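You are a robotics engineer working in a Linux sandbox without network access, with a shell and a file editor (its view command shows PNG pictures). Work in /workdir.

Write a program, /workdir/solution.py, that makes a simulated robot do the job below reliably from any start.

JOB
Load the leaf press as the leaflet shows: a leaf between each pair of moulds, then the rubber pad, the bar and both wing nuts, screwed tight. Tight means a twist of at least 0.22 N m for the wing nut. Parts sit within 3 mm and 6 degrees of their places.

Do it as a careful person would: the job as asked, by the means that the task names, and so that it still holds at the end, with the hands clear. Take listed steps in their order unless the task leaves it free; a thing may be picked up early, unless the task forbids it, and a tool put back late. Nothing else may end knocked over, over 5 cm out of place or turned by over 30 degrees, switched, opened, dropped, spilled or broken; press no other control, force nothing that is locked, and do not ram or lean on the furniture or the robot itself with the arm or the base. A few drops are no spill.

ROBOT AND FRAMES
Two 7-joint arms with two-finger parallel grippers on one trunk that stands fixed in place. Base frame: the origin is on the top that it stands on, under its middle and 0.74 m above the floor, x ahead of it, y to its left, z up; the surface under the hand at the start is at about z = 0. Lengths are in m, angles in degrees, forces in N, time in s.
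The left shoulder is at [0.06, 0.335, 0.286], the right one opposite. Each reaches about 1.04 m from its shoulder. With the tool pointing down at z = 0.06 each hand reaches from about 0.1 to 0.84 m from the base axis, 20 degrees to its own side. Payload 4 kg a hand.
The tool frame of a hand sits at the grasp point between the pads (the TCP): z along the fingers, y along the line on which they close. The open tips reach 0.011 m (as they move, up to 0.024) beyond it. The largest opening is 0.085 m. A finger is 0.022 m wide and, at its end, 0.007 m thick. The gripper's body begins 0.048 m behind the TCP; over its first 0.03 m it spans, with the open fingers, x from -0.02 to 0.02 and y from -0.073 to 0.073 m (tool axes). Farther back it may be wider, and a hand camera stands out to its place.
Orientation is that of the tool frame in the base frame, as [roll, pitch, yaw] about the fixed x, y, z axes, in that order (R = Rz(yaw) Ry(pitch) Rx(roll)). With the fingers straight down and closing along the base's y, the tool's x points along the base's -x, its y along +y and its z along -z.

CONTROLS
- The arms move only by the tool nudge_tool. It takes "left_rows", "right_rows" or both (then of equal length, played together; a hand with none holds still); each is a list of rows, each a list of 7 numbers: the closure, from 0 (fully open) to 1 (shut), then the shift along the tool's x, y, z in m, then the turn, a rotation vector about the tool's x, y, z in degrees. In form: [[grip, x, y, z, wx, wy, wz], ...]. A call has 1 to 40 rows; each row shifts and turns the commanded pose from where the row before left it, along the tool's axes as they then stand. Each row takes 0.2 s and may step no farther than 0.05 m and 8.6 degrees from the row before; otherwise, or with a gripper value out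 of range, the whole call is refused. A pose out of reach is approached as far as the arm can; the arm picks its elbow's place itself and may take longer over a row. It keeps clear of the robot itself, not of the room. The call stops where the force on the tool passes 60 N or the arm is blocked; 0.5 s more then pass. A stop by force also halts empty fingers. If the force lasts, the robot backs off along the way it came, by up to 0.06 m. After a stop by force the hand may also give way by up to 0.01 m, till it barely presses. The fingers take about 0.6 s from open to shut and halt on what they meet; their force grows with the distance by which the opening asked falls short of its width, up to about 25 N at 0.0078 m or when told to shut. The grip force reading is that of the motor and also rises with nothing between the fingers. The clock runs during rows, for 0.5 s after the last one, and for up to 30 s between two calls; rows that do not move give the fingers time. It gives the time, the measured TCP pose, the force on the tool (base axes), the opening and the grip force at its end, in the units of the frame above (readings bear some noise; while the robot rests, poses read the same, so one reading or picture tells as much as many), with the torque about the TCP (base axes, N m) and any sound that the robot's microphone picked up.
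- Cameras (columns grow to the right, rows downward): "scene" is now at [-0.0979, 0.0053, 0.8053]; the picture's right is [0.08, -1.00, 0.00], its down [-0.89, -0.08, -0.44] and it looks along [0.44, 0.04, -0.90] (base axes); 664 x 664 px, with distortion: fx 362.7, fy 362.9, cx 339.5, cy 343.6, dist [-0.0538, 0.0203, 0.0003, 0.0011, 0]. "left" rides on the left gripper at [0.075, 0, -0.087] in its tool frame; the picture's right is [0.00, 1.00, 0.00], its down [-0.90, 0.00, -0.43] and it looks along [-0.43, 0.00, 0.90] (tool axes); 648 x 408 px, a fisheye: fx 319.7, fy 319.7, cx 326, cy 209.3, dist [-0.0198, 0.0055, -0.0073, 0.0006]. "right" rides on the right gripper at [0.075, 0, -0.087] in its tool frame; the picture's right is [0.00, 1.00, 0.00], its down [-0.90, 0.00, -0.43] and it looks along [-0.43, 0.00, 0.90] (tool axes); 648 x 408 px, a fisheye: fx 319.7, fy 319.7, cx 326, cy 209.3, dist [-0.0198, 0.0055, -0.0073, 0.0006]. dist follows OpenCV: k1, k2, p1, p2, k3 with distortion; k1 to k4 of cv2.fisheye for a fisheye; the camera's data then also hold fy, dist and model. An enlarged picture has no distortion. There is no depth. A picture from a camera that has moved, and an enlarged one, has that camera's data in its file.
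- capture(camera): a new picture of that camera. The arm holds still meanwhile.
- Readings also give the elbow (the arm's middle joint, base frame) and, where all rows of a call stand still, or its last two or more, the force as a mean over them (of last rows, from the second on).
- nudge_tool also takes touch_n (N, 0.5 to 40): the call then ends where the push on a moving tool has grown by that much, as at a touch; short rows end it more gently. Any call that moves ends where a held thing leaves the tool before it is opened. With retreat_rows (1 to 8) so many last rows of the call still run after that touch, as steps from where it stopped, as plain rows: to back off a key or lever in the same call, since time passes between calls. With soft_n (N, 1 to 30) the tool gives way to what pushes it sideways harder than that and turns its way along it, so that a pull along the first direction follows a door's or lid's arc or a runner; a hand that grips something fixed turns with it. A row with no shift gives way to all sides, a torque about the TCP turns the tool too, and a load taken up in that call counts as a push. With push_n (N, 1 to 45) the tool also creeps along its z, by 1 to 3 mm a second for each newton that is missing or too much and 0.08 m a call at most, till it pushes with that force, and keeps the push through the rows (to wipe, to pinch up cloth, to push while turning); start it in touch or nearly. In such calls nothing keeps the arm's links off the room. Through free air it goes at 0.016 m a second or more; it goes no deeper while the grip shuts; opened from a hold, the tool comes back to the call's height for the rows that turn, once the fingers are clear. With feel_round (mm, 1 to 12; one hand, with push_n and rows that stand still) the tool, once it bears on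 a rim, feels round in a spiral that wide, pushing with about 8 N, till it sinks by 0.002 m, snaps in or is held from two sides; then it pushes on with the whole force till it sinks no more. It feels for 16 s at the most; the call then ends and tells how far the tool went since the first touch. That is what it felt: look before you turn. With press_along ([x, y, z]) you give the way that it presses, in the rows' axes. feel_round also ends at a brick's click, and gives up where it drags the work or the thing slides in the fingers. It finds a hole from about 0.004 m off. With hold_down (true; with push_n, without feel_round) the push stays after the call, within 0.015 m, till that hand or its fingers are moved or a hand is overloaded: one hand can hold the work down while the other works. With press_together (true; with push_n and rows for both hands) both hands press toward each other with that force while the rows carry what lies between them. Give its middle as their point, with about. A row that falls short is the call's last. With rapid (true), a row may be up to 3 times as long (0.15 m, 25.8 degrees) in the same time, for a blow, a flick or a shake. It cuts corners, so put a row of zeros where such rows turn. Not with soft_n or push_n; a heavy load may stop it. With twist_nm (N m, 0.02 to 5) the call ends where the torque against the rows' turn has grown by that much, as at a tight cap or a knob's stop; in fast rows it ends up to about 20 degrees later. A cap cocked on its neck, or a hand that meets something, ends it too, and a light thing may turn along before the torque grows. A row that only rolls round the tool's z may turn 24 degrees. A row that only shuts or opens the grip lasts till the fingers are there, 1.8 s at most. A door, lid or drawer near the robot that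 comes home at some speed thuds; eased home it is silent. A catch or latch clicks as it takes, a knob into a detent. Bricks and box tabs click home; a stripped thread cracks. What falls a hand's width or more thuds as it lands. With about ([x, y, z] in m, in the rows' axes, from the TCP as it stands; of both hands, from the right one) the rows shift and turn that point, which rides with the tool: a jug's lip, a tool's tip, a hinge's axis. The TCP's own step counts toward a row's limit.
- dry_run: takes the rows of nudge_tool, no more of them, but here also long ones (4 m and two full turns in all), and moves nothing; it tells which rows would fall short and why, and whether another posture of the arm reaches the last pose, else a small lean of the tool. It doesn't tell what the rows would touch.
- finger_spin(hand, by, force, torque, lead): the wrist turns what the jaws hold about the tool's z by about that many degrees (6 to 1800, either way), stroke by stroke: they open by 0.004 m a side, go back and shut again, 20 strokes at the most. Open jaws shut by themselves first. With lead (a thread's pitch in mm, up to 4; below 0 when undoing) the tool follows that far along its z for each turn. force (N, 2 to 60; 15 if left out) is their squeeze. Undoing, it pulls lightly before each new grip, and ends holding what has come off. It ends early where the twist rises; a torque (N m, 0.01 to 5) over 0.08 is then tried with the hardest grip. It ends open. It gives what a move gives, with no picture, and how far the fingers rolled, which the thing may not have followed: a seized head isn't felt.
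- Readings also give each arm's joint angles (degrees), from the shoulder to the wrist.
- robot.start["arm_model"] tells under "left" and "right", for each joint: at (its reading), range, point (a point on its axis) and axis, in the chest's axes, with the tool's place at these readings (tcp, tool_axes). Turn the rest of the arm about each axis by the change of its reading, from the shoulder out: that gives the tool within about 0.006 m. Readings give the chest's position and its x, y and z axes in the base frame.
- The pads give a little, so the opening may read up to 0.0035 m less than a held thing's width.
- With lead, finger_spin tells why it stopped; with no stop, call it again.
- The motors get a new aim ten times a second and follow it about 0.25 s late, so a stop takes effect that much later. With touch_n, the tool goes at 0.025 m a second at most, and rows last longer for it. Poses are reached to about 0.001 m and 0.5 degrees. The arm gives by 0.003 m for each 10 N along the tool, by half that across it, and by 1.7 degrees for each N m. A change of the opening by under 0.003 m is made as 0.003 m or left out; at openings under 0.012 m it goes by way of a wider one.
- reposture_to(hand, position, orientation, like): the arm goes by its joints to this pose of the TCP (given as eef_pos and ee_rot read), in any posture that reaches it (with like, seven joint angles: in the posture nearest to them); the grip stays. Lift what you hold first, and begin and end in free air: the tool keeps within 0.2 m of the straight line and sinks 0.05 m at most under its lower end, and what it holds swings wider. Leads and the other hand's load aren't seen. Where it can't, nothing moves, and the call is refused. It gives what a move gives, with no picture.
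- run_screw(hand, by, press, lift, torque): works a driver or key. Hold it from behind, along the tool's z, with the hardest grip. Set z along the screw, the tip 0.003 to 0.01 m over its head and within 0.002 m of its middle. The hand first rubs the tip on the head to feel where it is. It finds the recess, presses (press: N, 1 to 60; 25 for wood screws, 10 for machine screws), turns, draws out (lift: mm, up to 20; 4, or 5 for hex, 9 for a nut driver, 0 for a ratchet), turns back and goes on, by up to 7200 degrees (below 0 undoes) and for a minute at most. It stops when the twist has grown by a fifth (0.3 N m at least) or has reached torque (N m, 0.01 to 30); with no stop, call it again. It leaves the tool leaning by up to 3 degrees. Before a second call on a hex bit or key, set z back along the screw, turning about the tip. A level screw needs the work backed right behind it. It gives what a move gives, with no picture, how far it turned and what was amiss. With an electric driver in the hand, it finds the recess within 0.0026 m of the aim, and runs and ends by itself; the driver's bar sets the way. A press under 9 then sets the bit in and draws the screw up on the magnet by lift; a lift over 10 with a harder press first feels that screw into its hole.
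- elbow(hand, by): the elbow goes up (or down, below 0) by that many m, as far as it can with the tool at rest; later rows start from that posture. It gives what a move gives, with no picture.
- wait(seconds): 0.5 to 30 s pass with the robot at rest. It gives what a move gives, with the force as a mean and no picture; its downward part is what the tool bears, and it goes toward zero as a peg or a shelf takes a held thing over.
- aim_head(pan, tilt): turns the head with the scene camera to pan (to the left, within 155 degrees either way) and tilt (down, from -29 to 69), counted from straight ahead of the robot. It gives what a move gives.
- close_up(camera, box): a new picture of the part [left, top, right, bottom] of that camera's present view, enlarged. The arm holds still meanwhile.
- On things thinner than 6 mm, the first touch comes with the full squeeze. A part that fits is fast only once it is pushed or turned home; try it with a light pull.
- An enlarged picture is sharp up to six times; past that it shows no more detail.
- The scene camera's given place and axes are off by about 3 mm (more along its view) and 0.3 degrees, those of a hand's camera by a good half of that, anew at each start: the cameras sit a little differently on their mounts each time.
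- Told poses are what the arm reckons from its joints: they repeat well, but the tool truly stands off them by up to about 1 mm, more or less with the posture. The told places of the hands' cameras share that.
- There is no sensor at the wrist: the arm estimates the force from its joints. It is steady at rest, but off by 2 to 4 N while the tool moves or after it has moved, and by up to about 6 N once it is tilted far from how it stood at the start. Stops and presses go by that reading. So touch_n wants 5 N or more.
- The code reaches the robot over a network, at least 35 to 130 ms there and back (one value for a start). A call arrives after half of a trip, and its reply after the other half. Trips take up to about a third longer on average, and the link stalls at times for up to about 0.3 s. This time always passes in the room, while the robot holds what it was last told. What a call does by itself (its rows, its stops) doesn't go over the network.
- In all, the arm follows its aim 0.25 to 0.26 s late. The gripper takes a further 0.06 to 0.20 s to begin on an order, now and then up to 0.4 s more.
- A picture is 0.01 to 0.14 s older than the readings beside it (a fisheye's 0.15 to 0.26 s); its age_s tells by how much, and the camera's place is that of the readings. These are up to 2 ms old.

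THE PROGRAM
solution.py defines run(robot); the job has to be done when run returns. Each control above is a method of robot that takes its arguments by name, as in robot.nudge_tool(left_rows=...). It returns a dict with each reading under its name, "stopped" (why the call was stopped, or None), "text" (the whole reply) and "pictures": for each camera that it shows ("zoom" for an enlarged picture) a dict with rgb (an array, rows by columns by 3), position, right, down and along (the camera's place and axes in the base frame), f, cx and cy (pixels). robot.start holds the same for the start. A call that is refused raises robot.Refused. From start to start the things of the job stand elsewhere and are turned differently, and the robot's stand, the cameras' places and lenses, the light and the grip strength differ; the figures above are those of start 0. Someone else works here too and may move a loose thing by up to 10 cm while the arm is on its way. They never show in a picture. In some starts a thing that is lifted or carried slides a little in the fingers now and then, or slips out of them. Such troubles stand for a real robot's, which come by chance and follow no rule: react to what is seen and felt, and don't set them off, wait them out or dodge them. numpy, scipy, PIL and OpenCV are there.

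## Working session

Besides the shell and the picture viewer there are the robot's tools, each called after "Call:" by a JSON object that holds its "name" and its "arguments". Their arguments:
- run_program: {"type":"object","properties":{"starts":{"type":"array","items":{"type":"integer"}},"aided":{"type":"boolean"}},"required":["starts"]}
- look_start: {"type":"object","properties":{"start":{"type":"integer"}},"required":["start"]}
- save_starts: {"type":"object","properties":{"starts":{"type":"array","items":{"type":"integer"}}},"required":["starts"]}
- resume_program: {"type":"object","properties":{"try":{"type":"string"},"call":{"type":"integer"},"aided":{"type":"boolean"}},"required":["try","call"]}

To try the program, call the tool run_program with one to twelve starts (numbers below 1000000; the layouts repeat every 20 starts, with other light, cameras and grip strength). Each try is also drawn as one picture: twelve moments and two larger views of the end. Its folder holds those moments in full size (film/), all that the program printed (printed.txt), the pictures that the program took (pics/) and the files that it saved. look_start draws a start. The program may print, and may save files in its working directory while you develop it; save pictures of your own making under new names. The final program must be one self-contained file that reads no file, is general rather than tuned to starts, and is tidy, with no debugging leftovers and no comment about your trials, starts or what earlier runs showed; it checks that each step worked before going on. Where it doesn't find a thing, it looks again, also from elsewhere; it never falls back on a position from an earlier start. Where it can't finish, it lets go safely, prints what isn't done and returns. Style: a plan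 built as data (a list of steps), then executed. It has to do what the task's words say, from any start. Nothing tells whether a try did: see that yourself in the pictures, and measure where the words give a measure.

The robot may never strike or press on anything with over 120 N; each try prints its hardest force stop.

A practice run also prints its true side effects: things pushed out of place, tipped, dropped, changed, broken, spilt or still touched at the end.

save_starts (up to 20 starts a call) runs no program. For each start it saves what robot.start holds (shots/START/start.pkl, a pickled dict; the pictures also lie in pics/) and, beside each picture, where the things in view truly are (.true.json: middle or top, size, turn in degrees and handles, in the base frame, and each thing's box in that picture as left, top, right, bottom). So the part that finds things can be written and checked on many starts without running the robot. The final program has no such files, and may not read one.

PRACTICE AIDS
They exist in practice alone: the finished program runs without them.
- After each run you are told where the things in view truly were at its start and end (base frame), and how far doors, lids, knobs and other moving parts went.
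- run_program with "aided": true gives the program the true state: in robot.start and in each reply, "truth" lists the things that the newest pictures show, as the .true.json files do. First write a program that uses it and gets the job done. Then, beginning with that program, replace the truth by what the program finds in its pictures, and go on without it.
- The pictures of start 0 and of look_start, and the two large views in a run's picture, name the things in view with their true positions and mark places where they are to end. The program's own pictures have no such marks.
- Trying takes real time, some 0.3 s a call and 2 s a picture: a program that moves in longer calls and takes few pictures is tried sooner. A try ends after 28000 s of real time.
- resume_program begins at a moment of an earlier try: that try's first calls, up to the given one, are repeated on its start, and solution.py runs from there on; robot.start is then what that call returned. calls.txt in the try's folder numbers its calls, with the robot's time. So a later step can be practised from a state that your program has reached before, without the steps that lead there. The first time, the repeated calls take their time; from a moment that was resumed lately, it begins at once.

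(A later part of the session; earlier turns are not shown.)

```bash
cd /workdir; cat dev/src/i_steps.py dev/src/j_plan.py
```

```text
# ---------------------------------------------------------------- loading the press

def insert(bench, place, free, aim=lambda view: np.eye(4)):
    """Lower the held part into its place, which begins to bind `free` above it, and let go.

    `aim` corrects the place by a view of it. Returns the corrected place.
    """
    hold, arm = bench.hold, bench.hold.arm
    for _ in range(3):
        target = aim(present(bench, place, free + 0.04)) @ place
        goal = hold.tool_for(target)
        if not arm.move(raised(goal, free + 4 * MM), pace=5 * MM, touch_n=10):
            arm.steer(raised(goal, free + 3 * MM))
            sink(arm, goal)
        if height_over(arm.tool, goal) > SEATED:  # it may have slid in the fingers
            hold.measure(arm.look(hold.part.middle, hold.kind.length / 2 + 0.04))
            goal = hold.tool_for(target)
        in_line = gap_between(arm.tool, goal) < 3 * MM and np.linalg.norm(turn_between(arm.tool, goal)) < 6
        if in_line and height_over(arm.tool, goal) < free + 2 * MM and feel_in(arm, goal):
            hold.check()
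            let_go(bench)
            return target
        arm.rise(0.03)
    bench.lost = hold.part
    raise Trouble(f"the {hold.kind.name} does not go into its place")


def seated(kind, place, view):
    """The frame of a part if a view shows it sitting in its place, else None."""
    freedom, farthest = (FREE[[0, 1, 2, 3, 5]], 6 * MM) if kind in (PAD, BAR) else (FREE, 2.6 * MM)
    frame, support = best_fit(kind.shape, around(place, 1.5 * MM, 4 * MM), [view], freedom)
    error = inverse(place) @ frame
    corner = moved(error, np.c_[rectangle(kind.length, kind.width), np.zeros(4)])[:, 2].max()
    note("  placed", fmt(error), "corner %.1f" % (corner / MM), "%.2f" % support)
    sits = gap_between(place, frame) < farthest and abs(yaw_of(error)) < 5
    flat = -4 * MM < corner < (2.7 if kind is LOWER else 4.5) * MM
    return frame if support > 0.55 and sits and flat else None


def confirm(bench, kind, place, view):
    """Check by eye that a part sits in its place, looking again if in doubt, and record it."""
    frame = seated(kind, place, view)
    if frame is None:
        frame = seated(kind, place, bench.look_over(Part(kind, place)))
    if frame is None:
        bench.lost = Part(kind, place)
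        raise Trouble(f"the {kind.name} does not sit in its place")
    return bench.record(kind, pose(*frame[:2, 3], place[2, 3], yaw_of(frame)))


def aim_at(mould):
    """A function that tells from a view how far a lower mould stands from where it is expected."""
    def aim(view):
        frame, support = fit(LOWER.shape, mould.frame, [view], FLAT, 2.5 * MM)
        note("  mould", fmt(inverse(mould.frame) @ frame), "%.2f" % support)
        return frame @ inverse(mould.frame) if support > 0.6 else np.eye(4)
    return aim


def seat_lower_mould(bench, seat):
    hold, place = fetch(bench, bench.search(LOWER), either_way(bench.press @ pose(y=seat, z=PLATE_TOP)))
    insert(bench, place, 4 * MM)
    return confirm(bench, LOWER, place, hold.arm.look(place[:3, 3], 0.075))


def leaf_on(mould, view):
    """The frames of a mould's pocket and of the leaf that lies on the mould, or None for that."""
    pocket = raised(aim_at(mould)(view) @ mould.frame, LOWER.height - POCKET_DEPTH)
    found = [frame for _, frame in find_parts(LEAF, view, pocket, 0.035, rest=0.0)]
    frame, support = best_fit(LEAF.shape, found + around(pocket, 3 * MM), [view.greens()], FLAT)
    note("  leaf", fmt(inverse(pocket) @ frame), "%.2f" % support)
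    return pocket, frame if support > 0.55 else None


def centre_leaf(bench, mould, view):
    """See how the leaf lies on a mould and bring it into the pocket; returns its frame.

    A side that rests on the rim is swept in by its edge. Otherwise the finger tips drag the
    leaf along, aiming past the middle because the arm lags under friction.
    """
    for attempt in range(5):
        pocket, frame = leaf_on(mould, view)
        if frame is None:
            raise Trouble("the leaf is not on its mould")
        along, across = (inverse(pocket) @ frame)[:2, 3]
        turn = wrapped(yaw_of(frame) - yaw_of(pocket), 180)
        if abs(across) > (1.9 if attempt else 1.3) * MM:
            start, end = (pocket @ pose(y=np.sign(across) * (LEAF.width / 2 + FINGER_END + off), z=POCKET_DEPTH)
                          for off in (min(abs(across), 4.2 * MM) + 0.5 * MM, -3 * MM))
            stroke(bench, mould, start, end, (0, 45, -45))
        elif abs(along) > 1.8 * MM or abs(turn) > 4:
            start = pose(*frame[:3, 3], yaw=yaw_of(pocket) + turn) @ pose(z=LEAF.height)
            stroke(bench, mould, start, pocket @ pose(-along / 2, 0, LEAF.height))
        else:
            mould.unchecked = False
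            return frame
        view = bench.look_at(mould.middle, 0.18, 0.06)
    raise Trouble("the leaf does not stay in its pocket")


def lay_leaf(bench, seat):
    """The fingers reach under the leaf, so it is let go just over the mould.

    Next to a stud the hand rolls away from it, and aims uphill of the pocket.
    """
    mould = bench.placed_at(LOWER, bench.press @ pose(y=seat))
    if mould.unchecked:
        view = bench.look_at(mould.middle, 0.18, 0.06)
        if leaf_on(mould, view)[1] is not None:
            return bench.record(LEAF, centre_leaf(bench, mould, view))
    places = [(frame @ pose(y=roll * 0.1 * MM, z=(18.5 + 0.28 * abs(roll)) * MM, roll=roll), abs(roll) / 10)
              for frame, _ in either_way(mould.frame) for roll in (0, 4, -4, 7, -7)]
    hold, place = fetch(bench, bench.search(LEAF), places)
    mould.unchecked = True
    arm, correction = hold.arm, aim_at(mould)(present(bench, place, 0.04))
    goal = hold.tool_for(correction @ place)
    arm.move(raised(goal, 0.006), pace=0.015)
    if not arm.move(goal, pace=1.5 * MM, touch_n=6):
        arm.steer(goal)
    note("  lowered", (arm.tool - goal)[:3, 3] / MM, arm.reading("ft_force"))
    hold.check()
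    let_go(bench)
    return bench.record(LEAF, centre_leaf(bench, mould, arm.look(mould.middle, 0.06)))


def cap_with_upper_mould(bench, seat):
    mould = bench.placed_at(LOWER, bench.press @ pose(y=seat))
    if mould.unchecked:
        centre_leaf(bench, mould, bench.look_at(mould.middle, 0.18, 0.06))
    hold, place = fetch(bench, bench.search(UPPER), either_way(raised(mould.frame, LOWER.height)))
    place = insert(bench, place, 8 * MM, aim_at(mould))
    return confirm(bench, UPPER, place, hold.arm.look(place[:3, 3], 0.075))


def watch_stud(bench, helper):
    """Post the free hand beside the stud on its side; returns the stud's top as that hand sees it."""
    stud = bench.press @ pose(y=helper.outward * STUD_Y[0], z=STUD_TOP)
    bench.travel(helper, helper.viewpoint(moved(stud, [0.1, 0, 0.17]), 0, 90 * helper.outward, 15), alone=False)
    view = helper.look(stud[:3, 3], 0.07, bench.hold.part.solids)
    seen, support = best_fit(STUD, [stud @ pose(y=y * MM) for y in (0, 1.5, -1.5)], [view], FREE[[1]])
    note("  stud", (seen - stud)[:3, 3] / MM, "%.2f" % support)
    return seen if support > 0.55 else stud


def line_up(hold, helper, stud):
    """See how a strip sits in the fingers. Only the other hand can see where it ends."""
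    hold.arm.settle()
    hold.measure(hold.arm.look())
    frame = by_holes(hold.kind, hold.part.frame, helper.look(stud[:3, 3], 0.07))
    if frame is None:
        raise Trouble(f"the hole in the {hold.kind.name} is not to be seen")
    hold.frame = inverse(hold.arm.tool) @ frame


def wiggle_on(hold, over, radius):
    """Circle the held strip on the tops of the studs; tells whether both holes have gone over them."""
    arm, start = hold.arm, hold.tool_for(over)
    arm.steer(raised(start, 4 * MM), span=STUD_Y[0])
    shares = np.linspace(0.25, 1, 24)
    spiral = np.tile(circle(radius, corners=6), (4, 1)) * shares[:, None]
    arm.move(*[pose(*shift, -6 * MM * share) @ start for shift, share in zip(spiral, shares)], pace=4 * MM, touch_n=15)
    note("  wiggled", bool(arm.link.readings["stopped"]), (arm.tool - start)[:3, 3] / MM, arm.reading("ft_force"))
    arm.move(raised(start, -12 * MM), pace=2 * MM, touch_n=12)
    arm.settle()
    hold.measure(arm.look())
    note("  ends", (moved(hold.part.frame, [[y, 0, 0] for y in STUD_Y])[:, 2] - STUD_TOP) / MM, arm.reading("ft_force"))
    return moved(hold.part.frame, [[y, 0, 0] for y in STUD_Y])[:, 2].max() < STUD_TOP - 5 * MM


def thread_strip(bench, kind, height):
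    """Lay the pad or the bar over both studs. If it is not on the table, it may lie on the press already."""
    seat = bench.press @ pose(z=height, yaw=90)
    if not bench.parts(kind):
        view = bench.look_over(Part(kind, seat))
        hits = find_parts(kind, view, raised(bench.press, height), (0.12, 0.24))
        bench.keep(kind, [hit for hit in hits if gap_between(hit[1], seat) < 0.045])
        if bench.parts(kind) and seated(kind, seat, view) is not None:
            bench.loose.remove(bench.parts(kind)[0])
            return bench.record(kind, seat)
    hold, place = fetch(bench, bench.search(kind), either_way(seat))
    arm, helper = hold.arm, bench.other(hold.arm)
    over = raised(place, STUD_TOP - height)
    bench.travel(arm, raised(hold.tool_for(over), 0.03))
    stud = watch_stud(bench, helper)
    over = pose(*(stud @ pose(y=-helper.outward * STUD_Y[0]) - over)[:2, 3]) @ over
    for radius in np.array([2, 2.7, 3.4, 4]) * MM:
        arm.move(raised(hold.tool_for(over), 0.01), pace=5 * MM)
        line_up(hold, helper, stud)
        if wiggle_on(hold, over, radius):
            goal = raised(arm.tool, height - hold.part.frame[2, 3])
            for force in (14, 18, 24):
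                sink(arm, goal, force)
                if feel_in(arm, goal, force):
                    let_go(bench)
                    return confirm(bench, kind, place, arm.look())
            hold.measure(arm.look())
    raise Trouble(f"the {kind.name} does not go down over both studs")


# ---------------------------------------------------------------- the wing nuts

def stand_up(bench, nut):
    """Set a fallen nut down upright, or so nearly that it rights itself."""
    if nut.rocked and tip_onto_wings(bench, nut).rocked:
        raise Trouble("the wing nut does not lie evenly")
    spots = bench.free_spots(nut)
    places = [place for tilt in (0, 15, 28) for place in turned_every_way(spots, NUT.resting(tilt), tilt / 20)]
    nut = inspect(bench, put_down(bench, fetch(bench, [nut], places)[1]))
    if nut.fallen:
        raise Trouble("the wing nut does not stay standing")
    return nut


def set_nut(bench, stud):
    place = bench.press @ pose(y=stud, z=THREAD_START)
    nut = inspect(bench, min(bench.search(NUT), key=lambda part: part.fallen))
    if gap_between(nut.frame, place) < 3 * MM and not nut.fallen:
        bench.loose.remove(nut)
        return bench.record(NUT, pose(*nut.frame[:2, 3], THREAD_START, yaw_of(nut.frame)))
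    if nut.fallen:
        nut = stand_up(bench, nut)
    _, place = fetch(bench, [nut], turned_every_way([place], np.eye(4)))
    return bench.record(NUT, insert(bench, place, STUD_TOP - THREAD_START))


class Winder:
    """A hand that turns a nut on its stud by half turns, taking a fresh grip for each."""
    OPEN, SHUT = 0.05, 0.005
    TIGHT = 0.5  # N m: over twice the twist asked for, as the reading is noisy
    CAUGHT = THREAD_START - 2.5 * MM  # a nut that is seen lower than this is on the thread
    PRIED = HUB_WIDTH + 3 * MM  # about that twist also forces the shut fingers this far apart

    def __init__(self, bench, stud):
        self.bench, self.idle_torques = bench, []
        self.nut = bench.placed_at(NUT, bench.press @ pose(y=stud))
        self.axis = bench.press @ pose(y=stud, z=NUT_SEAT + 5.5 * MM + tip_reach(HUB_WIDTH)) @ DOWN
        self.arm = arm = min(bench.arms, key=lambda arm: crossing(arm, self.axis[:3, 3])
                             + strain(arm, self.at(0, arm), bench.obstacles(but=self.nut), self.OPEN))
        arm.closure = 1 - self.OPEN / WIDEST
        bench.travel(arm, raised(self.at(self.twist), 0.045))
        self.sight()
        self.axis[:2, 3] = self.nut.frame[:2, 3]
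        arm.steer(raised(self.at(self.twist), 0.03))
        arm.move(self.at(self.twist), pace=0.004, touch_n=10)
        if height_over(arm.tool, self.axis) > 2.5 * MM:
            raise Trouble("the fingers met something on the way to the wing nut")

    def at(self, twist, arm=None):
        reach = (arm or self.arm).reach
        return reach.tool([*reach.stance(self.axis)[:5], twist])

    @property
    def twist(self):
        """The wrist's twist at which the fingers meet the flats of the hub."""
        return wrapped(self.arm.reach.stance(self.nut.frame @ pose(yaw=HUB_TURN) @ DOWN)[5] + 45, 180) - 45

    def sight(self):
        """See how high the nut stands on its stud and which way its wings point."""
        view, known = self.arm.look(self.nut.middle, 0.04), self.nut.frame
        starts = [pose(*self.axis[:2, 3], height, yaw_of(known) + yaw)
                  for height in (known[2, 3], *np.linspace(NUT_SEAT, THREAD_START, 3))
                  for yaw in sorted(range(-84, 96, 12), key=abs)]
        frame, support = fit(NUT.shape, best_fit(NUT.shape, starts, [view])[0], [view], stiffness=0.002)
        note("  nut on stud", fmt(frame), fmt(inverse(self.nut.frame) @ frame), "%.2f" % support)
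        if support < 0.55 or gap_between(frame, self.axis) > 3 * MM:
            self.bench.placed.remove(self.nut)
            self.bench.lost = self.nut
            raise Trouble("the wing nut is not on its stud")
        self.nut.frame = frame
        if frame[2, 3] > self.CAUGHT:
            frame[2, 3] = THREAD_START

    def grip(self):
        """Go back with open fingers and take hold of the hub; returns how far the wrist can turn."""
        arm, twist = self.arm, self.twist
        arm.set_opening(self.OPEN)
        if arm.play(arm.roll(twist - arm.reach.stance(arm.tool)[5])):
            raise Trouble("the fingers caught on the wing nut")
        arm.steer(self.at(twist))
        self.idle_torques.append(arm.reading("torque")[2])
        arm.set_opening(self.SHUT)
        if not HUB_WIDTH - 3 * MM < arm.opening < HUB_WIDTH + 9 * MM:
            raise Trouble("the fingers do not close on the nut's hub")
        return 90 - twist

    def turn(self, angle, pace=12, **options):
        """Turn clockwise, following the thread down; tells whether the nut resists hard."""
        arm, before = self.arm, self.arm.reach.stance(self.arm.tool)[5]
        stopped = arm.play(arm.roll(angle, pace, THREAD_PITCH * angle / 360), **options)
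        turned = arm.reach.stance(arm.tool)[5] - before
        note("  turned %.0f" % turned, bool(stopped), fmt(arm.tool), arm.reading("ft_force"), "%.2f" % (arm.reading("torque")[2] - np.median(self.idle_torques)), arm.opening)
        height = max(self.nut.frame[2, 3] - THREAD_PITCH * turned / 360, NUT_SEAT)
        self.nut.frame = pose(*self.axis[:2, 3], height, yaw_of(arm.tool @ DOWN) - HUB_TURN)
        return bool(stopped) or self.loaded

    @property
    def loaded(self):
        twist = self.arm.reading("torque")[2] - np.median(self.idle_torques)
        return twist > self.TIGHT or self.arm.opening > self.PRIED

    def withstands(self):
        """Lean on the nut a degree or so at a time; tells whether it bears the twist at rest."""
        for _ in range(8):
            if self.loaded:
                self.arm.settle()
                if self.loaded:
                    return True
            self.turn(1.3)
        return False

    def leave(self):
        self.arm.set_opening(self.OPEN)
        self.arm.rise(0.045)
        self.sight()


def run_nut_down(bench, stud):
    """Catch the thread and run the nut down to just over the bar, so that the bar stays level."""
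    winder = Winder(bench, stud)
    while winder.nut.frame[2, 3] > NUT_SEAT + 2 * MM:
        catching = winder.nut.frame[2, 3] > THREAD_START - THREAD_PITCH
        if winder.turn(winder.grip(), twist_nm=winder.TIGHT, **({"push_n": 5} if catching else {})):
            break
    winder.leave()
    if winder.nut.frame[2, 3] > winder.CAUGHT:
        raise Trouble("the wing nut does not run on the thread")
    return winder.nut


def tighten_nut(bench, stud):
    """Turn until the nut withstands the twist, and again from a fresh grip."""
    winder, proofs = Winder(bench, stud), 0
    for _ in range(20):
        angle = winder.grip() - 20
        count = int(angle / 40) + 1
        resists = any(winder.turn(angle / count, 8, twist_nm=winder.TIGHT) for _ in range(count))
        proofs = proofs + 1 if resists and winder.withstands() else 0
        if proofs == 2:
            break
    else:
        raise Trouble("the wing nut does not come tight")
    winder.leave()
    if winder.nut.frame[2, 3] > NUT_SEAT + 3.5 * MM:
        raise Trouble("the wing nut has stuck above the bar")
    return winder.nut
# ---------------------------------------------------------------- the plan

@dataclass(frozen=True)
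class Step:
    """Its action returns the part that it has put in place, if any."""
    name: str
    action: object
    arguments: tuple = ()


SEATS = list(enumerate(SEAT_Y, 1))
STUD_SIDES = list(zip(("left", "right"), STUD_Y))
PLAN = [
    Step("look over the bench", Bench.get_ready),
    *[Step(f"seat lower mould {n}", seat_lower_mould, (y,)) for n, y in SEATS],
    *[Step(f"lay leaf {n}", lay_leaf, (y,)) for n, y in SEATS],
    *[Step(f"put on upper mould {n}", cap_with_upper_mould, (y,)) for n, y in SEATS],
    Step("put on the rubber pad", thread_strip, (PAD, PAD_SEAT)),
    Step("put on the bar", thread_strip, (BAR, BAR_SEAT)),
    *[Step(f"{verb} the {side} wing nut", action, (y,)) for side, y in STUD_SIDES
      for verb, action in (("put on", set_nut), ("run down", run_nut_down))],
    *[Step(f"tighten the {side} wing nut", tighten_nut, (y,)) for side, y in STUD_SIDES],
    Step("make sure that the left wing nut is still tight", tighten_nut, STUD_Y[:1]),
]
ATTEMPTS = 9


def pending(bench, results):
    """The steps that are not done, or whose part has since left its place."""
    return [step for step in PLAN if step not in results or results[step] not in (None, *bench.placed)]


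def execute(bench, results, failures):
    """Work through the plan, taking stock anew after any trouble."""
    attempts, troubled = Counter(), False
    while steps := pending(bench, results):
        step = steps[0]
        if attempts[step] == ATTEMPTS:
            break
        try:
            if troubled:
                recover(bench)
            else:
                note(step.name)
                results[step] = step.action(bench, *step.arguments)
                save(bench)  #dbg
            troubled = False
        except failures as trouble:
            print(f"{step.name}: {trouble}")
            attempts[step] += 1
            troubled = True


def run(robot):
    bench, results = Bench(robot), {}
    failures = (Trouble, robot.Refused, ValueError)  # a fit to a useless picture may fail numerically
    execute(bench, results, failures)
    for _ in range(3):
        try:
            clear_hands(bench)
            break
        except failures as trouble:
            print(f"clearing the hands: {trouble}")
    undone = [step.name for step in pending(bench, results)]
    print("Not done: " + "; ".join(undone) if undone else "The press is loaded and both wing nuts are tight.")
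```

```bash
cd /workdir; cat dev/src/b_parts.py dev/src/d_find.py
```

```text
# ---------------------------------------------------------------- the things on the bench
# A part's origin is the middle of its underside, with x along its length.
# The press's x points away from the robot and its y along the row of seats.

SEAT_Y = (99 * MM, -99 * MM, 33 * MM, -33 * MM)
STUD_Y = (148 * MM, -148 * MM)
PLATE_TOP, POCKET_DEPTH, PAD_SEAT, BAR_SEAT, NUT_SEAT = np.array([16, 1.5, 42, 51, 66.5]) * MM
THREAD_START, STUD_TOP, THREAD_PITCH = np.array([74.3, 86, 1.25]) * MM


def block(length, width, high, low=0.0, x=0.0, y=0.0):
    return Prism(rectangle(length, width, x, y), low, high)


def post(radius, high, low=0.0, x=0.0, y=0.0, corners=24):
    return Prism(circle(radius, x, y, corners), low, high)


def holes(radius, spread, height, weight):
    return [(circle(radius, end * spread), height, weight) for end in (1, -1)]


@dataclass(eq=False)
class Kind:
    """A sort of part. `face` serves to find it and `shape` to measure it from close by.

    `tint` bounds its brightness, red over green and green over blue, each as the
    logarithm of the ratio to the table's. `engraving` tells which way up a mould lies.
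    """
    name: str
    count: int
    size: tuple
    face: Shape
    shape: Shape
    tint: tuple
    solids: list = None
    rest: float = 0.0
    engraving: Shape = None

    def __post_init__(self):
        self.solids = self.solids or [block(*self.size)]
        self.length, self.width, self.height = np.array(self.size) * MM
        self.long = self.length > 0.1
        self.body = Shape(self.solids[:1]) if self.engraving or self.long else self.shape

    def resting(self, roll=0.0, rock=0.0, pitch=0.0):
        """Its frame when it lies over the origin, rolled about its length and rocked about its axis."""
        attitude = pose(roll=roll, pitch=pitch) @ pose(yaw=rock)
        corners = moved(attitude, np.vstack([solid.starts for solid in self.solids]))
        return pose(*-moved(attitude, [0, 0, self.height / 2])[:2], -corners[:, 2].min()) @ attitude


def strip(name, length, height, tint):
    body = [block(length, 40, height)]
    return Kind(name, 1, (length, 40, height), Shape(body, holes(5, 148, height, 1), spacing=3),
                Shape(body, holes(5, 148, height, 6), floor=height - 1), tint)


def wing(side):
    outline = np.array([[7.1, 2.4], [18.5, 9.1], [19.1, 10.5], [20.6, 19.5], [20.1, 21.5],
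                        [17.8, 23], [13.2, 23], [11.7, 21.8], [7.1, 10.8]])
    return Prism(outline, -1.75, 1.75, pose(yaw=90 - 90 * side, roll=90))


LOWER_MARKS = [(rectangle(52.5, 30.6), 14, 0.5), (lens(49.7, 27), 12.5, 2)]
LOWER_PINS = [post(2.5, 22, 14, x=end * 33.5) for end in (1, -1)]
LOWER = Kind("lower mould", 4, (80, 44, 14),
             Shape(marks=[(rectangle(80, 44), 14, 1), (lens(49.7, 27), 13, 2)], spacing=2),
             Shape([block(80, 43.9, 14)], LOWER_MARKS, spacing=1, floor=12),
             ((-1.3, 0.4), (-0.15, 0.12), (-0.25, 0.12)), [block(80, 44, 14), *LOWER_PINS],
             engraving=Shape(marks=LOWER_MARKS))
UPPER = Kind("upper mould", 4, (80, 44, 12),
             Shape(marks=[(rectangle(80, 44), 12, 1), *holes(3.3, 33.5, 12, 1)], spacing=2),
             Shape([block(80, 43.6, 12)], holes(3.3, 33.5, 12, 4), spacing=1, floor=11),
             ((-1.4, 0.6), (-0.1, 0.6), (0.25, 2.0)),
             engraving=Shape(marks=[(rectangle(52, 30), 0, 1), (lens(49.7, 27), 0, 1)]))
LEAF = Kind("leaf", 4, (50, 27, 1), Shape(marks=[(lens(50, 27), 1, 1)], spacing=2),
            Shape([Prism(lens(50, 27), 0, 1)], spacing=1),
            ((-2.2, -0.2), (-1.2, -0.2), (0.3, 2.0)), [Prism(lens(50, 27, 6), 0, 1)], rest=18 * MM)
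PAD = strip("rubber pad", 326, 9, ((-1.6, 0.0), (0.55, 2.0), (-0.3, 0.6)))
BAR = strip("bar", 330, 16, ((-2.2, -0.35), (-0.9, -0.12), (-0.25, 0.3)))
HOLE = Shape(marks=[(circle(5), 0.01, 1)], spacing=0.7)
RACK = Kind("rack", 1, (220, 60, 6), Shape(marks=[(rectangle(220, 60), 6, 1)], spacing=3), None,
            ((-1.4, 0.1), (0.1, 0.6), (0.15, 1.0)),
            [block(220, 60, 6)] + [block(12, 36, 18, x=x) for x in (-84, -28, 28, 84)])
NUT_SOLIDS = [post(9.6, 11.2, corners=32), wing(1), wing(-1)]
NUT = Kind("wing nut", 2, (41, 19, 23), None,
           Shape(NUT_SOLIDS, [(circle(4.3), 11.2, 2)], spacing=1), None, NUT_SOLIDS)
NUT_RESTS = [NUT.resting(*rest) for rest in ((0, 0), (90, 0), (90, 20), (90, -20), (122, 0))]

RIBS = [rib for y in np.array(SEAT_Y) / MM for side in (1, -1)
        for rib in (block(59.6, 2.1, 19.8, 16, y=y + side * 24.2),
                    block(3.5, 31.2, 19.8, 16, x=side * 42.9, y=y))]
STUDS = [post(4, 84.5, 16, y=y / MM) for y in STUD_Y]
STUD = Shape([post(4, -2, -40)], spacing=0.7, floor=-35)
PLATE = block(99.2, 329.3, 16)
PRESS_SOLIDS = [PLATE, block(22, 372, 10), *RIBS, *STUDS]
PRESS_FACE = Shape([PLATE], spacing=3)
PRESS_SHAPE = Shape([PLATE, *RIBS, *STUDS], floor=15)

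LEAFLET_LEAN = pose(pitch=-60)
LEAFLET_PRINT = [rectangle(18, 170, 283, 114)] + [
    rectangle(32, 112, x, y) for x in (44, 128, 218) for y in (-135, 0, 135)]
LEAFLET_SOLID = Prism(np.array([[0, 0], [155, 0], [155, 257], [148, 257]]), -210, 210, pose(roll=90))
TABLE_TOP = block(3000, 3000, 0, -100)
ROOM_SOLIDS = [block(100, 3000, 2000, x=450), block(3000, 100, 2000, y=670), block(3000, 800, 11, y=-1000),
               block(140, 200, 80, x=325, y=470)]
ROBOT_SOLIDS = [post(55, 900, corners=12)] + [post(52, 340, x=60, y=y, corners=12) for y in (330, -330)]


@dataclass(eq=False)
class Part:
    """`astray`: it lies tumbled or on top of something. `unchecked`: its leaf needs a look."""
    kind: Kind
    frame: np.ndarray
    astray: bool = False
    unchecked: bool = False

    @property
    def shape(self):
        return self.kind.body if self.astray else self.kind.shape

    @property
    def solids(self):
        return [(self.frame, solid) for solid in self.kind.solids]

    @property
    def middle(self):
        return moved(self.frame, [0, 0, self.kind.height / 2])

    @property
    def floor(self):
        """The height of what it lies on."""
        return min(moved(self.frame, solid.starts)[:, 2].min() for solid in self.kind.solids)

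    @property
    def fallen(self):
        return tilt_of(self.frame) > 45

    @property
    def rocked(self):
        return self.fallen and abs(self.frame[2, 0]) > 0.15


# ---------------------------------------------------------------- the hand

MOUNT = pose(0.075, 0, -0.087, pitch=-25.47) @ pose(yaw=90)
DOWN = pose(pitch=180)
WIDEST, FINGER_END = 0.0853, 0.007


def finger_pads():
    """The open finger pads in the tool's axes; they calibrate the hand's camera."""
    angle = np.radians(np.linspace(0, 90, 6))
    arc = np.c_[6.1 + 4.87 * np.cos(angle), 5.3 + 4.87 * np.sin(angle)]
    outline = np.vstack([[[-10.97, -27], [10.97, -27]], arc, arc[::-1] * [-1, 1]])
    layers = [(42.6, 44.16), (44.16, 49.23), (-44.16, -42.6), (-49.23, -44.16)]
    frame = pose(x=-0.2 * MM, z=0.3 * MM, roll=90)
    return Shape([Prism(outline, *layer, frame) for layer in layers], spacing=1, floor=-23)


PADS = finger_pads()


def tip_reach(opening):
    """How far the finger tips reach beyond the TCP; they swing on links as they shut."""
    return np.sqrt(0.0575 ** 2 - (0.037 - (WIDEST - opening) / 2) ** 2) - 0.0328


def hand_solids(opening):
    """What of the hand stands in its own camera's way."""
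    inner, tip = opening / 2 / MM - 0.7, tip_reach(opening) / MM + 1
    solids = [block(44, 150, -47, -80)]
    for side in (1, -1):
        solids += [block(24, 15, tip, tip - 40, y=side * (inner + 7.5)),
                   block(34, 40, tip - 36, -60, y=side * (inner + 17))]
    return solids


@lru_cache(maxsize=64)
def hand_balls(opening):
    """The hand as balls (x, y, z, radius) in the tool's axes."""
    inner, tip = opening / 2 / MM, tip_reach(opening) / MM
    corners = np.array([(inner, tip, 9), (inner + 7, tip, 9), (inner + 13, tip - 6, 8),
                        (inner + 13, tip - 27, 8), (inner + 14, tip - 36, 13.5),
                        (inner + 31, tip - 45, 13.5), (62 + inner / 6, -76, 13.5)])
    profile = [(inner, tip - 4, 11), (inner + 7, tip - 4, 11), (inner + 7, tip - 12, 11)]
    for a, b in zip(corners, corners[1:]):
        profile += list(np.linspace(a, b, int(abs(b[0] - a[0]) / 4 + abs(b[1] - a[1]) / 12) + 2))
    balls = [(x * half, side * y, z, 0) for y, z, half in profile
             for side in (1, -1) for x in np.linspace(-1, 1, 5)]
    balls += [(0, y, -67, 20) for y in (-20, 0, 20)] + [(0, 0, z, 46) for z in range(-110, -320, -40)]
    balls += [(78, 0, -100, 24), (55, 0, -108, 20)] + [(56, y, -165, 28) for y in (-28, 0, 28)]
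    return np.array(balls) * MM
# ---------------------------------------------------------------- finding things

def tint_of(view, points, table):
    red, green, blue = np.log((view.colour(points) + 4) / (table + 4))
    return green, red - green, green - blue


def has_tint(kind, frame, view, table):
    spots = rectangle(kind.length * 0.55, kind.width * (0.3 if kind is LEAF else 0.75))
    spots = np.vstack([spots, spots * [0.4, 1]])
    tint = tint_of(view, moved(frame, np.c_[spots, np.full(8, kind.height)]), table)
    return all(low <= value <= high for value, (low, high) in zip(tint, kind.tint))


def table_colour(chart):
    colours = chart.rgb[chart.seen]
    order = np.argsort(colours.sum(1))
    return np.median(colours[order[len(order) // 2:len(order) * 9 // 10]], 0)


def find_parts(kind, view, zone, half, rest=None, least=0.45):
    """The parts of a kind that a view shows lying in a zone, as (score, frame)."""
    rest = kind.rest if rest is None else rest
    step = 3 * MM if kind.long else 2 * MM
    chart = Chart(view, raised(zone, rest + kind.height), half, step)
    if not chart.seen.any():
        return []
    table = table_colour(chart)
    yaws = np.arange(0, 180, min(10.0, np.degrees(4 * step / kind.length)))
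    attitudes = [pose(z=-kind.height, yaw=yaw) for yaw in yaws]
    hits = [(score, frame) for score, frame in chart.match(kind.face, attitudes, 3 * kind.count + 9, kind.width / 2)
            if score > least and has_tint(kind, frame, view, table)]
    return [(score, fit(kind.face, frame, [view], FLAT, reach=1.5 * step)[0])
            for score, frame in distinct(kind, hits)]


def distinct(kind, hits):
    """The best of these (score, frame) that do not overlap."""
    kept = []
    for score, frame in sorted(hits, key=lambda hit: -hit[0]):
        if all(gap_between(frame, other) > kind.width * 0.9 for _, other in kept):
            kept.append((score, frame))
    return kept[:kind.count]


def by_holes(kind, frame, view):
    """A strip's frame, slid along its length to where a view shows one of its holes; or None."""
    hits = []
    for x in STUD_Y:
        hole = frame @ pose(x=x, z=kind.height)
        score, found = Chart(view, hole, (0.055, 0.012), 0.4 * MM).match(HOLE, [np.eye(4)])[0]
        hits.append((score, (inverse(hole) @ found)[0, 3]))
    score, offset = max(hits)
    note("  hole %.1f %.2f" % (offset / MM, score))
    return frame @ pose(x=offset) if score > 0.3 else None


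def find_press(view):
    chart = Chart(view, pose(0.35, 0, PLATE_TOP), (0.3, 0.45), 3 * MM)
    attitudes = [pose(z=-PLATE_TOP, yaw=yaw) for yaw in np.arange(-30, 30, 1.5)]
    inside = np.c_[np.vstack([rectangle(0.07, 0.26), rectangle(0.02, 0.2)]), np.full(8, PLATE_TOP)]
    for score, frame in chart.match(PRESS_FACE, attitudes, 5):
        if score > 0.5 and tint_of(view, moved(frame, inside), table_colour(chart))[0] < -0.35:
            return fit(PRESS_FACE, frame, [view], FLAT, reach=4 * MM)[0]
    return None


def measure_press(rough, views):
    """The press's frame by two views from close by, or None."""
    first, second = (Chart(view, raised(rough, PLATE_TOP), (0.08, 0.2), MM) for view in views)
    attitudes = [pose(z=-PLATE_TOP, yaw=yaw) for yaw in np.arange(-3, 3.1, 0.5)]
    starts = [frame for _, frame in first.match(PRESS_SHAPE, attitudes, 4, 3 * MM, [second])]
    frame, _ = best_fit(PRESS_SHAPE, starts, views, FLAT)
    frame, support = best_fit(PRESS_SHAPE, around(frame, 1.5 * MM), views, FLAT)
    note("  press", fmt(frame), "%.2f" % support, fmt(rough))
    return frame if support > 0.5 else None


def find_leaflet(view, press):
    """The frame of the middle of the leaflet's foot, found by its print, or None."""
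    step = 3
    chart = Chart(view, press @ pose(x=0.21) @ LEAFLET_LEAN @ pose(x=0.15), (0.27, 0.5), step * MM)
    tone = np.log(chart.rgb.mean(2) + 10)
    ink = np.clip(cv2.dilate(cv2.GaussianBlur(tone, (0, 0), 1.5), np.ones((15, 15))) - tone, 0, 0.7)
    pattern = np.zeros((300 // step, 420 // step), np.float32)
    for patch in LEAFLET_PRINT:
        cv2.fillPoly(pattern, [np.round((patch[:, ::-1] + [210, 0]) / step).astype(np.int32)], 1.0)
    scores = cv2.matchTemplate(ink, cv2.GaussianBlur(pattern, (0, 0), 2), cv2.TM_CCOEFF_NORMED)
    row, column = np.unravel_index(scores.argmax(), scores.shape)
    if scores.max() < 0.4:
        return None
    sight = chart.points[row, column + 210 // step] - view.eye
    return pose(*(view.eye - sight * view.eye[2] / sight[2]), yaw=yaw_of(press))


def specks(view, zone, half, known, count=4):
    """Small, lone things on the table that no known solid accounts for, as (score, place).

    Their edges run every way, which tells them from the table's rim and from long shadows.
    """
    chart = Chart(view, raised(zone, 0.01), half, 1.5 * MM)
    points = chart.points[::2, ::2]
    on_table = view.eye + (points.reshape(-1, 3) - view.eye) * view.eye[2] / (view.eye[2] - 0.01)
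    covered = np.zeros(len(on_table), bool)
    for frame, solid in known:
        covered |= solid.hides(moved(inverse(frame), on_table), moved(inverse(frame), view.eye))
    clear = cv2.dilate(covered.reshape(points.shape[:2]).astype(np.uint8), np.ones((7, 7))) == 0
    edges = chart.edges * np.linalg.norm(chart.edges, axis=2, keepdims=True)
    energy = cv2.blur(np.linalg.norm(edges, axis=2), (2, 2))[::2, ::2] * clear
    edges = cv2.blur(edges, (2, 2))[::2, ::2] * clear[..., None]
    radius = np.hypot(*np.mgrid[-14:15, -14:15]) * 3
    core, ring = (mask / mask.sum() for mask in (radius < 18, (radius > 30) & (radius < 42)))
    score = cv2.filter2D(energy, -1, core - ring) - np.linalg.norm(cv2.filter2D(edges, -1, core), axis=2)
    places = []
    while len(places) < count and score.max() > 0.02:
        cell = np.unravel_index(score.argmax(), score.shape)
        places.append((float(score[cell]), points[cell]))
        cv2.circle(score, (int(cell[1]), int(cell[0])), 10, 0.0, -1)
    return places


def find_nut(view, place, floor=0.0):
    """The frame of a wing nut near a place, however it lies, and the fit's worth."""
    chart = Chart(view, pose(place[0], place[1], floor + 0.011), 0.04, 0.6 * MM)
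    fits = []
    for rest in NUT_RESTS:
        frame = chart.match(NUT.shape, [pose(z=-0.011, yaw=yaw) @ rest for yaw in range(0, 360, 8)])[0][1]
        fits.append(best_fit(NUT.shape, [frame, *around(frame, MM)[1::2]], [view], FLAT, 1.5 * MM))
    return max(fits, key=lambda hit: hit[1])


def has_hue(kind, frame, view, table):
    """Whether a part that lies any way round has its own hue nearly all over."""
    shares = itertools.product(np.linspace(-0.42, 0.42, 7), np.linspace(-0.4, 0.4, 5), (0.3, 0.7))
    inside = moved(frame, np.array(list(shares)) * kind.size * MM)
    hues = [tint_of(view, point[None], table)[1:] for point in inside[view.visible(inside)]]
    low, high = np.transpose(kind.tint[1:])
    return sum(np.all((low < hue) & (hue < high)) for hue in hues) > max(0.85 * len(hues), 25)


def find_strays(kind, views, spot, known):
    """The parts of a kind that two views show near a spot, however and on whatever they lie, as (support, frame).

    The frames of known parts are tried too, so that these are not taken for something else.
    """
    def charts(height):
        return [Chart(view, pose(*spot[:2], height), 0.07 + kind.length / 2, step) for view in views]

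    step, turn, pitches = (3 * MM, 2, [7]) if kind.long else (kind.length / 40, 10, [20, 90])
    rests = NUT_RESTS if kind is NUT else [
        *(kind.resting(roll) for roll in (0, 21, 45, 90)), *(kind.resting(pitch=pitch) for pitch in pitches)]
    starts = list(known)
    for rest in rests:
        level, found = Part(kind, rest).middle[2], []
        attitudes = [pose(yaw=yaw, z=-level) @ rest for yaw in range(0, 360, turn)]
        for floor in np.arange(0, 72 if kind is NUT else 55, 9 if kind.long else 4.5) * MM:
            first, second = charts(floor + level)
            found += first.match(kind.body, attitudes, 3, kind.width / 2, [second])
        starts += [frame for _, frame in found[:3] + sorted(found[3:], key=lambda hit: -hit[0])[:5]]
    hits, tables = [], [table_colour(chart) for chart in charts(0.0)]
    for frame in starts:
        for reach in (2.5 * step, 1.5 * MM):
            frame, support = fit(kind.body, frame, views, FREE, reach)
        if support > 0.55 and (kind is NUT or any(has_hue(kind, frame, *pair) for pair in zip(views, tables))):
            hits.append((support, right_way_up(kind, frame, views)))
    return [(support, frame) for support, frame in distinct(kind, hits)
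            if Part(kind, frame).floor > -4 * MM and gap_between(frame, pose(*spot)) < 0.1]


def as_found(kind, frame, views):
    """The part with this frame, astray unless it lies on the table as it should."""
    part = Part(kind, frame)
    if kind is NUT:
        return Part(kind, frame, astray=part.floor > 4 * MM)
    corners = kind.solids[0].starts
    for roll in (0, 90, -90, 180):
        rest = pose(*part.middle[:2], yaw=yaw_of(frame)) @ kind.resting(roll)
        apart = np.linalg.norm(moved(rest, corners) - moved(frame, corners), axis=1).max()
        if apart < 10 * MM:
            rest, support = best_fit(kind.body, around(rest, 2 * MM), views, FLAT)
            if apart < 4 * MM or support > fit(kind.body, frame, views, FREE)[1] - 0.08:
                return Part(kind, rest, astray=roll != 0)
    return Part(kind, frame, astray=True)


def right_way_up(kind, frame, views):
    """This frame or the same upside down, whichever a mould's engraving bears out; a strip has no top."""
    def evidence(way):
        if not kind.engraving:
            return way[2, 2]
        support = fit(kind.engraving, way, views, SHIFT, 1.5 * MM)[1]
        return support - 0.5 if support else 0.0
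    return frame if kind is NUT else max(frame, frame @ pose(z=kind.height, roll=180), key=evidence)
```

```bash
cd /workdir; cat dev/src/f_planner.py; cat dev/x21.py dev/t_strip.py dev/resume.py
```

```text
# ---------------------------------------------------------------- choosing grips and routes

class Obstacles:
    """Solids, each with the frame it stands in, to measure clearances against."""

    def __init__(self, solids):
        normals = [solid.normals @ frame[:3, :3].T for frame, solid in solids]
        self.offsets = np.hstack([solid.offsets + turned @ frame[:3, 3]
                                  for (frame, solid), turned in zip(solids, normals)])
        self.first = np.cumsum([0] + [len(turned) for turned in normals[:-1]])
        self.normals = np.vstack(normals)

    def gaps(self, tools, balls):
        """The least gap to each solid of balls that ride on a tool through these frames."""
        least = np.inf
        for tool in tools:
            depth = self.normals @ moved(tool, balls[:, :3]).T - self.offsets[:, None]
            least = np.minimum(least, (np.maximum.reduceat(depth, self.first) - balls[:, 3]).min(1))
        return least


def part_balls(kind, frame):
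    """Points over the underside and the top of a part."""
    along = np.linspace(-0.5, 0.5, int(kind.length / 0.008) + 2) * kind.length
    points = list(itertools.product(along, np.linspace(-0.5, 0.5, 5) * kind.width, (0, kind.height)))
    return np.c_[moved(frame, points), np.zeros(len(points))]


@dataclass(eq=False)
class Grip:
    """Where the tool stands in a part's axes, how wide it holds, and how awkward that is."""
    tool: np.ndarray
    width: float
    slack: float
    cost: float
    leeway: float = 5 * MM

    @property
    def opening(self):
        return min(self.width + self.slack, WIDEST)

    @property
    def release(self):
        return min(self.width + self.leeway, WIDEST)


def grips_across(turn, width, tip, leans, offsets=(0,), cost=0.0, slacks=(12, 5), leeway=5):
    """Grips on a level part with the finger tips `tip` over its underside (all in mm)."""
    grips = []
    for flip, lean, offset, slack in itertools.product((0, 180), leans, offsets, slacks):
        corner = 9 * abs(np.sin(np.radians(lean)))
        tips = pose(z=(tip + corner) * MM, yaw=turn + flip) @ pose(x=offset * MM) @ DOWN @ pose(pitch=lean)
        grips.append(Grip(tips @ pose(z=-tip_reach(width * MM)), width * MM, slack * MM,
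                          cost + (lean / 20) ** 2 + abs(offset) / 10 + 0.5 * (slack < 8), leeway * MM))
    return grips


LEANS = (0, 12, -12, 24, -24, 34, -34)
AWKWARD = 12
HUB_WIDTH, HUB_TURN = 17.7 * MM, -22.5
GRIPS = {
    LOWER: grips_across(90, 80, 5.5, LEANS, slacks=[5]) + grips_across(0, 44, 5.5, LEANS, (0, 14, -14), 0.3),
    UPPER: grips_across(90, 80, 3, LEANS, slacks=[5]) + grips_across(0, 44, 3, LEANS, (0, 14, -14), 0.3),
    LEAF: grips_across(0, 27, -3.5, (0, 12, -12), leeway=1.6),
    PAD: grips_across(0, 40, 1.5, LEANS, (0, 80, -80)),
    BAR: grips_across(0, 40, 2.5, LEANS),
    NUT: grips_across(HUB_TURN, HUB_WIDTH / MM, 1.5, (0, 12, -12, 24, -24), slacks=[14]),
}


def beyond_wings(nut, distance):
    """A frame on the table under a fallen nut's axis, this far from its foot, with x toward the foot."""
    heading = np.degrees(np.arctan2(-nut.frame[1, 2], -nut.frame[0, 2]))
    return pose(*moved(nut.frame, [0, 0, distance])[:2], nut.floor, heading)


def slanted(lean, width, clearance):
    """A tool that leans over the origin, with the lowest corner of its finger tips just over it."""
    tips = DOWN @ pose(pitch=-lean) @ pose(x=-np.clip(lean / 3, -11, 11) * MM)
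    lowest = moved(tips, np.array([[11, 0, 0], [-11, 0, 0]]) * MM)[:, 2].min()
    return raised(tips, clearance - lowest) @ pose(z=-tip_reach(width))


def wing_grips(nut):
    """Grips on the wing tips of a fallen nut."""
    spot = inverse(nut.frame) @ beyond_wings(nut, 19 * MM)
    return [Grip(spot @ slanted(lean, NUT.length, 0.4 * MM) @ pose(yaw=flip), NUT.length - MM, 14 * MM,
                 abs(lean - 40) / 30)
            for lean in (-25, -12, 0, 12, 25, 35, 45, 55) for flip in (0, 180)]


def tumbled_grips(kind):
    """Grips on a mould from all round, which serve to turn it over."""
    faces = np.eye(4), pose(z=kind.height, roll=180)
    ways = [(pose(yaw=90), kind.length, 5 * MM, 0.0)] + [
        (pose(x=x), kind.width, 9 * MM, 0.5 + 30 * abs(x)) for x in (0, 0.014, -0.014, 0.026, -0.026)]
    return [Grip(face @ way @ slanted(lean, width, 2.5 * MM) @ pose(yaw=flip), width, slack, cost + (lean / 40) ** 2)
            for face in faces for way, width, slack, cost in ways for lean in range(-60, 61, 15) for flip in (0, 180)]


def grips_on(part):
    if part.kind is NUT:
        return wing_grips(part) if part.fallen else GRIPS[NUT]
    return tumbled_grips(part.kind) if part.astray else GRIPS[part.kind]


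@dataclass(eq=False)
class Transfer:
    """A way to take a part and to put it down."""
    arm: Arm
    part: Part
    grip: Grip
    place: np.ndarray
    cost: float

    @property
    def pick(self):
        return self.part.frame @ self.grip.tool


def strain(arm, tool, obstacles, opening):
    """The cost of lowering a hand to a pose: high near joint limits and obstacles."""
    margin = min(arm.reach.margin(tool), arm.reach.margin(raised(tool, 0.07)))
    if margin < 4 or tool[2, 2] > -0.5:
        return np.inf
    gaps = obstacles.gaps([raised(tool, height) for height in (0, 0.02, 0.045)], hand_balls(opening)) / MM
    if gaps.min() < 0.3 or obstacles.gaps([np.eye(4)], np.array([[*arm.reach.elbow(tool), 0.08]])).min() < 0:
        return np.inf
    return (max(0, 40 - margin) / 20) ** 2 + np.sum(np.maximum(0, 7 - gaps) ** 2) / 25


def crossing(arm, point):
    """The cost of reaching over to the other arm's side."""
    return (max(0.0, -arm.outward * point[1]) / 0.04) ** 2


def swinging(arm, part, grip, place):
    """The cost of swinging a part round, which takes much room if it is long."""
    before, after = (arm.reach.stance(frame @ grip.tool)[5] for frame in (part.frame, place))
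    return (part.kind.length * (after - before) / 20) ** 2


def best_transfer(arms, part, places, obstacles):
    """The cheapest way to bring a part to one of the places (frame, cost), or None."""
    best = None
    for grip, arm in itertools.product(sorted(grips_on(part), key=lambda g: g.cost), arms):
        if best and grip.cost >= best.cost:
            break
        taking = grip.cost + crossing(arm, part.middle) + strain(arm, part.frame @ grip.tool, obstacles, grip.opening)
        for place, extra in places:
            if taking + extra < (best.cost if best else np.inf):
                cost = taking + extra + swinging(arm, part, grip, place)
                cost += strain(arm, place @ grip.tool, obstacles, grip.release)
                if cost < (best.cost if best else np.inf):
                    best = Transfer(arm, part, grip, place, cost)
    return best


def route(reach, start, goal, obstacles, balls):
    """Frames that lead up, across and down to a goal, as low as is safe, pausing at the corners."""
    best = (np.inf, None)
    for rise, tuck in itertools.product((0, 0.02, 0.04, 0.06, 0.09, 0.12, 0.16), (0, 0.05, 0.11)):
        top = min(max(start[2, 3], goal[2, 3]), 0.2) + rise
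        a, b = (reach.stance(raised(end, max(0, top - end[2, 3]))) for end in (start, goal))
        shares = np.linspace(0, 1, 3 * int(np.max(np.abs(b - a) / [3.5, 0.03, 0.03, 7, 7, 7.5])) + 4)
        stances = a + shares[:, None] * (b - a)
        stances[:, 1] -= np.clip(stances[:, 1] - 0.28, 0, tuck) * np.sin(np.pi * shares)
        path = [reach.tool(stance) for stance in stances]
        risk = np.linalg.norm(np.maximum(0.02 - obstacles.gaps(path, balls), 0))
        if risk < best[0] - 0.5 * MM:
            best = (risk, [path[0], *path[::3], path[-1], goal])
        if risk < 0.5 * MM:
            break
    return best[1]
def stage_drop(bench,kind,height,d):
    seat=bench.press@pose(z=height,yaw=90)
    hold,place=fetch(bench,bench.search(kind),either_way(seat)); arm=hold.arm
    goal=raised(hold.tool_for(raised(place,STUD_TOP-height)),0.03)
    balls=np.vstack([hand_balls(0.04),part_balls(kind,hold.frame)])
    rows=arm.rows_through(route(arm.reach,arm.tool,goal,bench.obstacles(),balls),0.036)
    T=arm.tool; out=[]
    for r in rows:
        D=np.eye(4); D[:3,3]=r[1:4]; D[:3,:3]=Rotation.from_rotvec(r[4:],degrees=True).as_matrix()
        off=abs((inverse(bench.press)@T@hold.frame)[0,3]); new=abs((inverse(bench.press)@T@D@hold.frame)[0,3])
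        if new<d:
            s=(off-d)/(off-new); out.append([r[0],*(np.array(r[1:])*s)]); break
        out.append(r); T=T@D
    arm.play(out); note('dropping at',fmt(inverse(bench.press)@hold.part.frame)); arm.set_opening(0.05); arm.settle()
def run(robot):
    n=int(open('/tmp/cnt').read()); open('/tmp/cnt','w').write(str(n+1))
    first='043_start83'; bench=resumed(robot,first,state_of(first,321))
    for kind,height,d in ((PAD,PAD_SEAT,[0.015,0.035,0.047,0.056,0.066][n]),(BAR,BAR_SEAT,[0.066,0.056,0.047,0.035,0.015][n])):
        stage_drop(bench,kind,height,d); lost=bench.hold.part; clear_hands(bench)
        scene=bench.overview(); spot=np.r_[lost.middle[:2],0.02]
        a=bench.look_at(spot,0.2+kind.length/2,0.08+kind.length/2); n1=REC[0].n
        b=bench.look_at(spot,0.2+kind.length/2,0.08+kind.length/2,unlike=a)
        note('views',kind.name,n1,REC[0].n,fmt(lost.frame),[(t['centre'],t['yaw'],t['tilt']) for t in bench.link.readings['truth'] if t['name'] in ('rubber pad','press bar')])
    clear_hands(bench)
exec(open('/workdir/dev/dbg.py').read())
import re
from multiprocessing import Pool
def note(*a): pass
cases=[]
for f in sorted(glob.glob('/workdir/runs/04[789]_*/log.txt')+glob.glob('/workdir/runs/05[01]_*/log.txt')):
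    for l in open(f):
        m=re.match(r'\s*\d+ views (rubber pad|bar) (\d+) (\d+) \[(\S+) (\S+) .*?\] (\[\(.*)',l)
        if m: cases.append((f.split('/')[-2],m.group(1),int(m.group(2)),int(m.group(3)),float(m.group(4)),float(m.group(5)),eval(m.group(6))))
def one(c):
    run,name,a,b,x,y,tr=c; kind=PAD if name!='bar' else BAR; R=Rec(run); R.M=Rec('043_start83').M
    R.start={**Rec('043_start83').start,**R.start}
    views=[R.view(a),R.view(b)]; bench=mock('043_start83',321); t0=time.time()
    hits=find_strays(kind,views,np.array([x,y,20])*MM,[]); out=[]
    for s,F in hits:
        p=as_found(kind,F,views); out.append('%.2f mid %s %s room %s astray %s'%(s,(p.middle*1000).round(),fmt(p.frame)[-13:],bench.has_room_for(p),p.astray))
    return run,name,tr[kind is BAR],out,'%.0fs'%(time.time()-t0)
with Pool(2) as P:
    for r in P.imap(one,cases): print(*r)
def resumed(robot,first,state):
    old=pickle.load(open(f'/workdir/runs/{first}/rec.pkl','rb')); new=dict(robot.start); new.pop('pictures',None)
    robot.start={**old,**new}
    bench=Bench(robot); m,bench.press,bench.leaflet,loose,placed=state[:5]
    for a,x in zip(bench.arms,m): a.mount=x; a.closure=float(np.clip(1-a.opening/WIDEST,0,1))
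    bench.loose=[Part(KINDS[n],f) for n,f in loose]; bench.placed=[Part(KINDS[n],f) for n,f in placed]
    return bench
def run_from(robot,first,state,name,last=None,troubled=False):
    bench=resumed(robot,first,state); names=[s.name for s in PLAN]; failures=(Trouble,robot.Refused)
    if last: del PLAN[names.index(last)+1:]
    results={}
    for step in PLAN[:names.index(name)]:
        kind={seat_lower_mould:LOWER,lay_leaf:LEAF,cap_with_upper_mould:UPPER,set_nut:NUT,run_nut_down:NUT,tighten_nut:NUT}.get(step.action)
        results[step]=bench.placed_at(kind,bench.press@pose(y=step.arguments[0])) if kind else None
    execute(bench,results,failures); clear_hands(bench); print('left:',len(pending(bench,results)))
def state_of(run,n): return pickle.load(open(f'/workdir/runs/{run}/states.pkl','rb'))[n]
```

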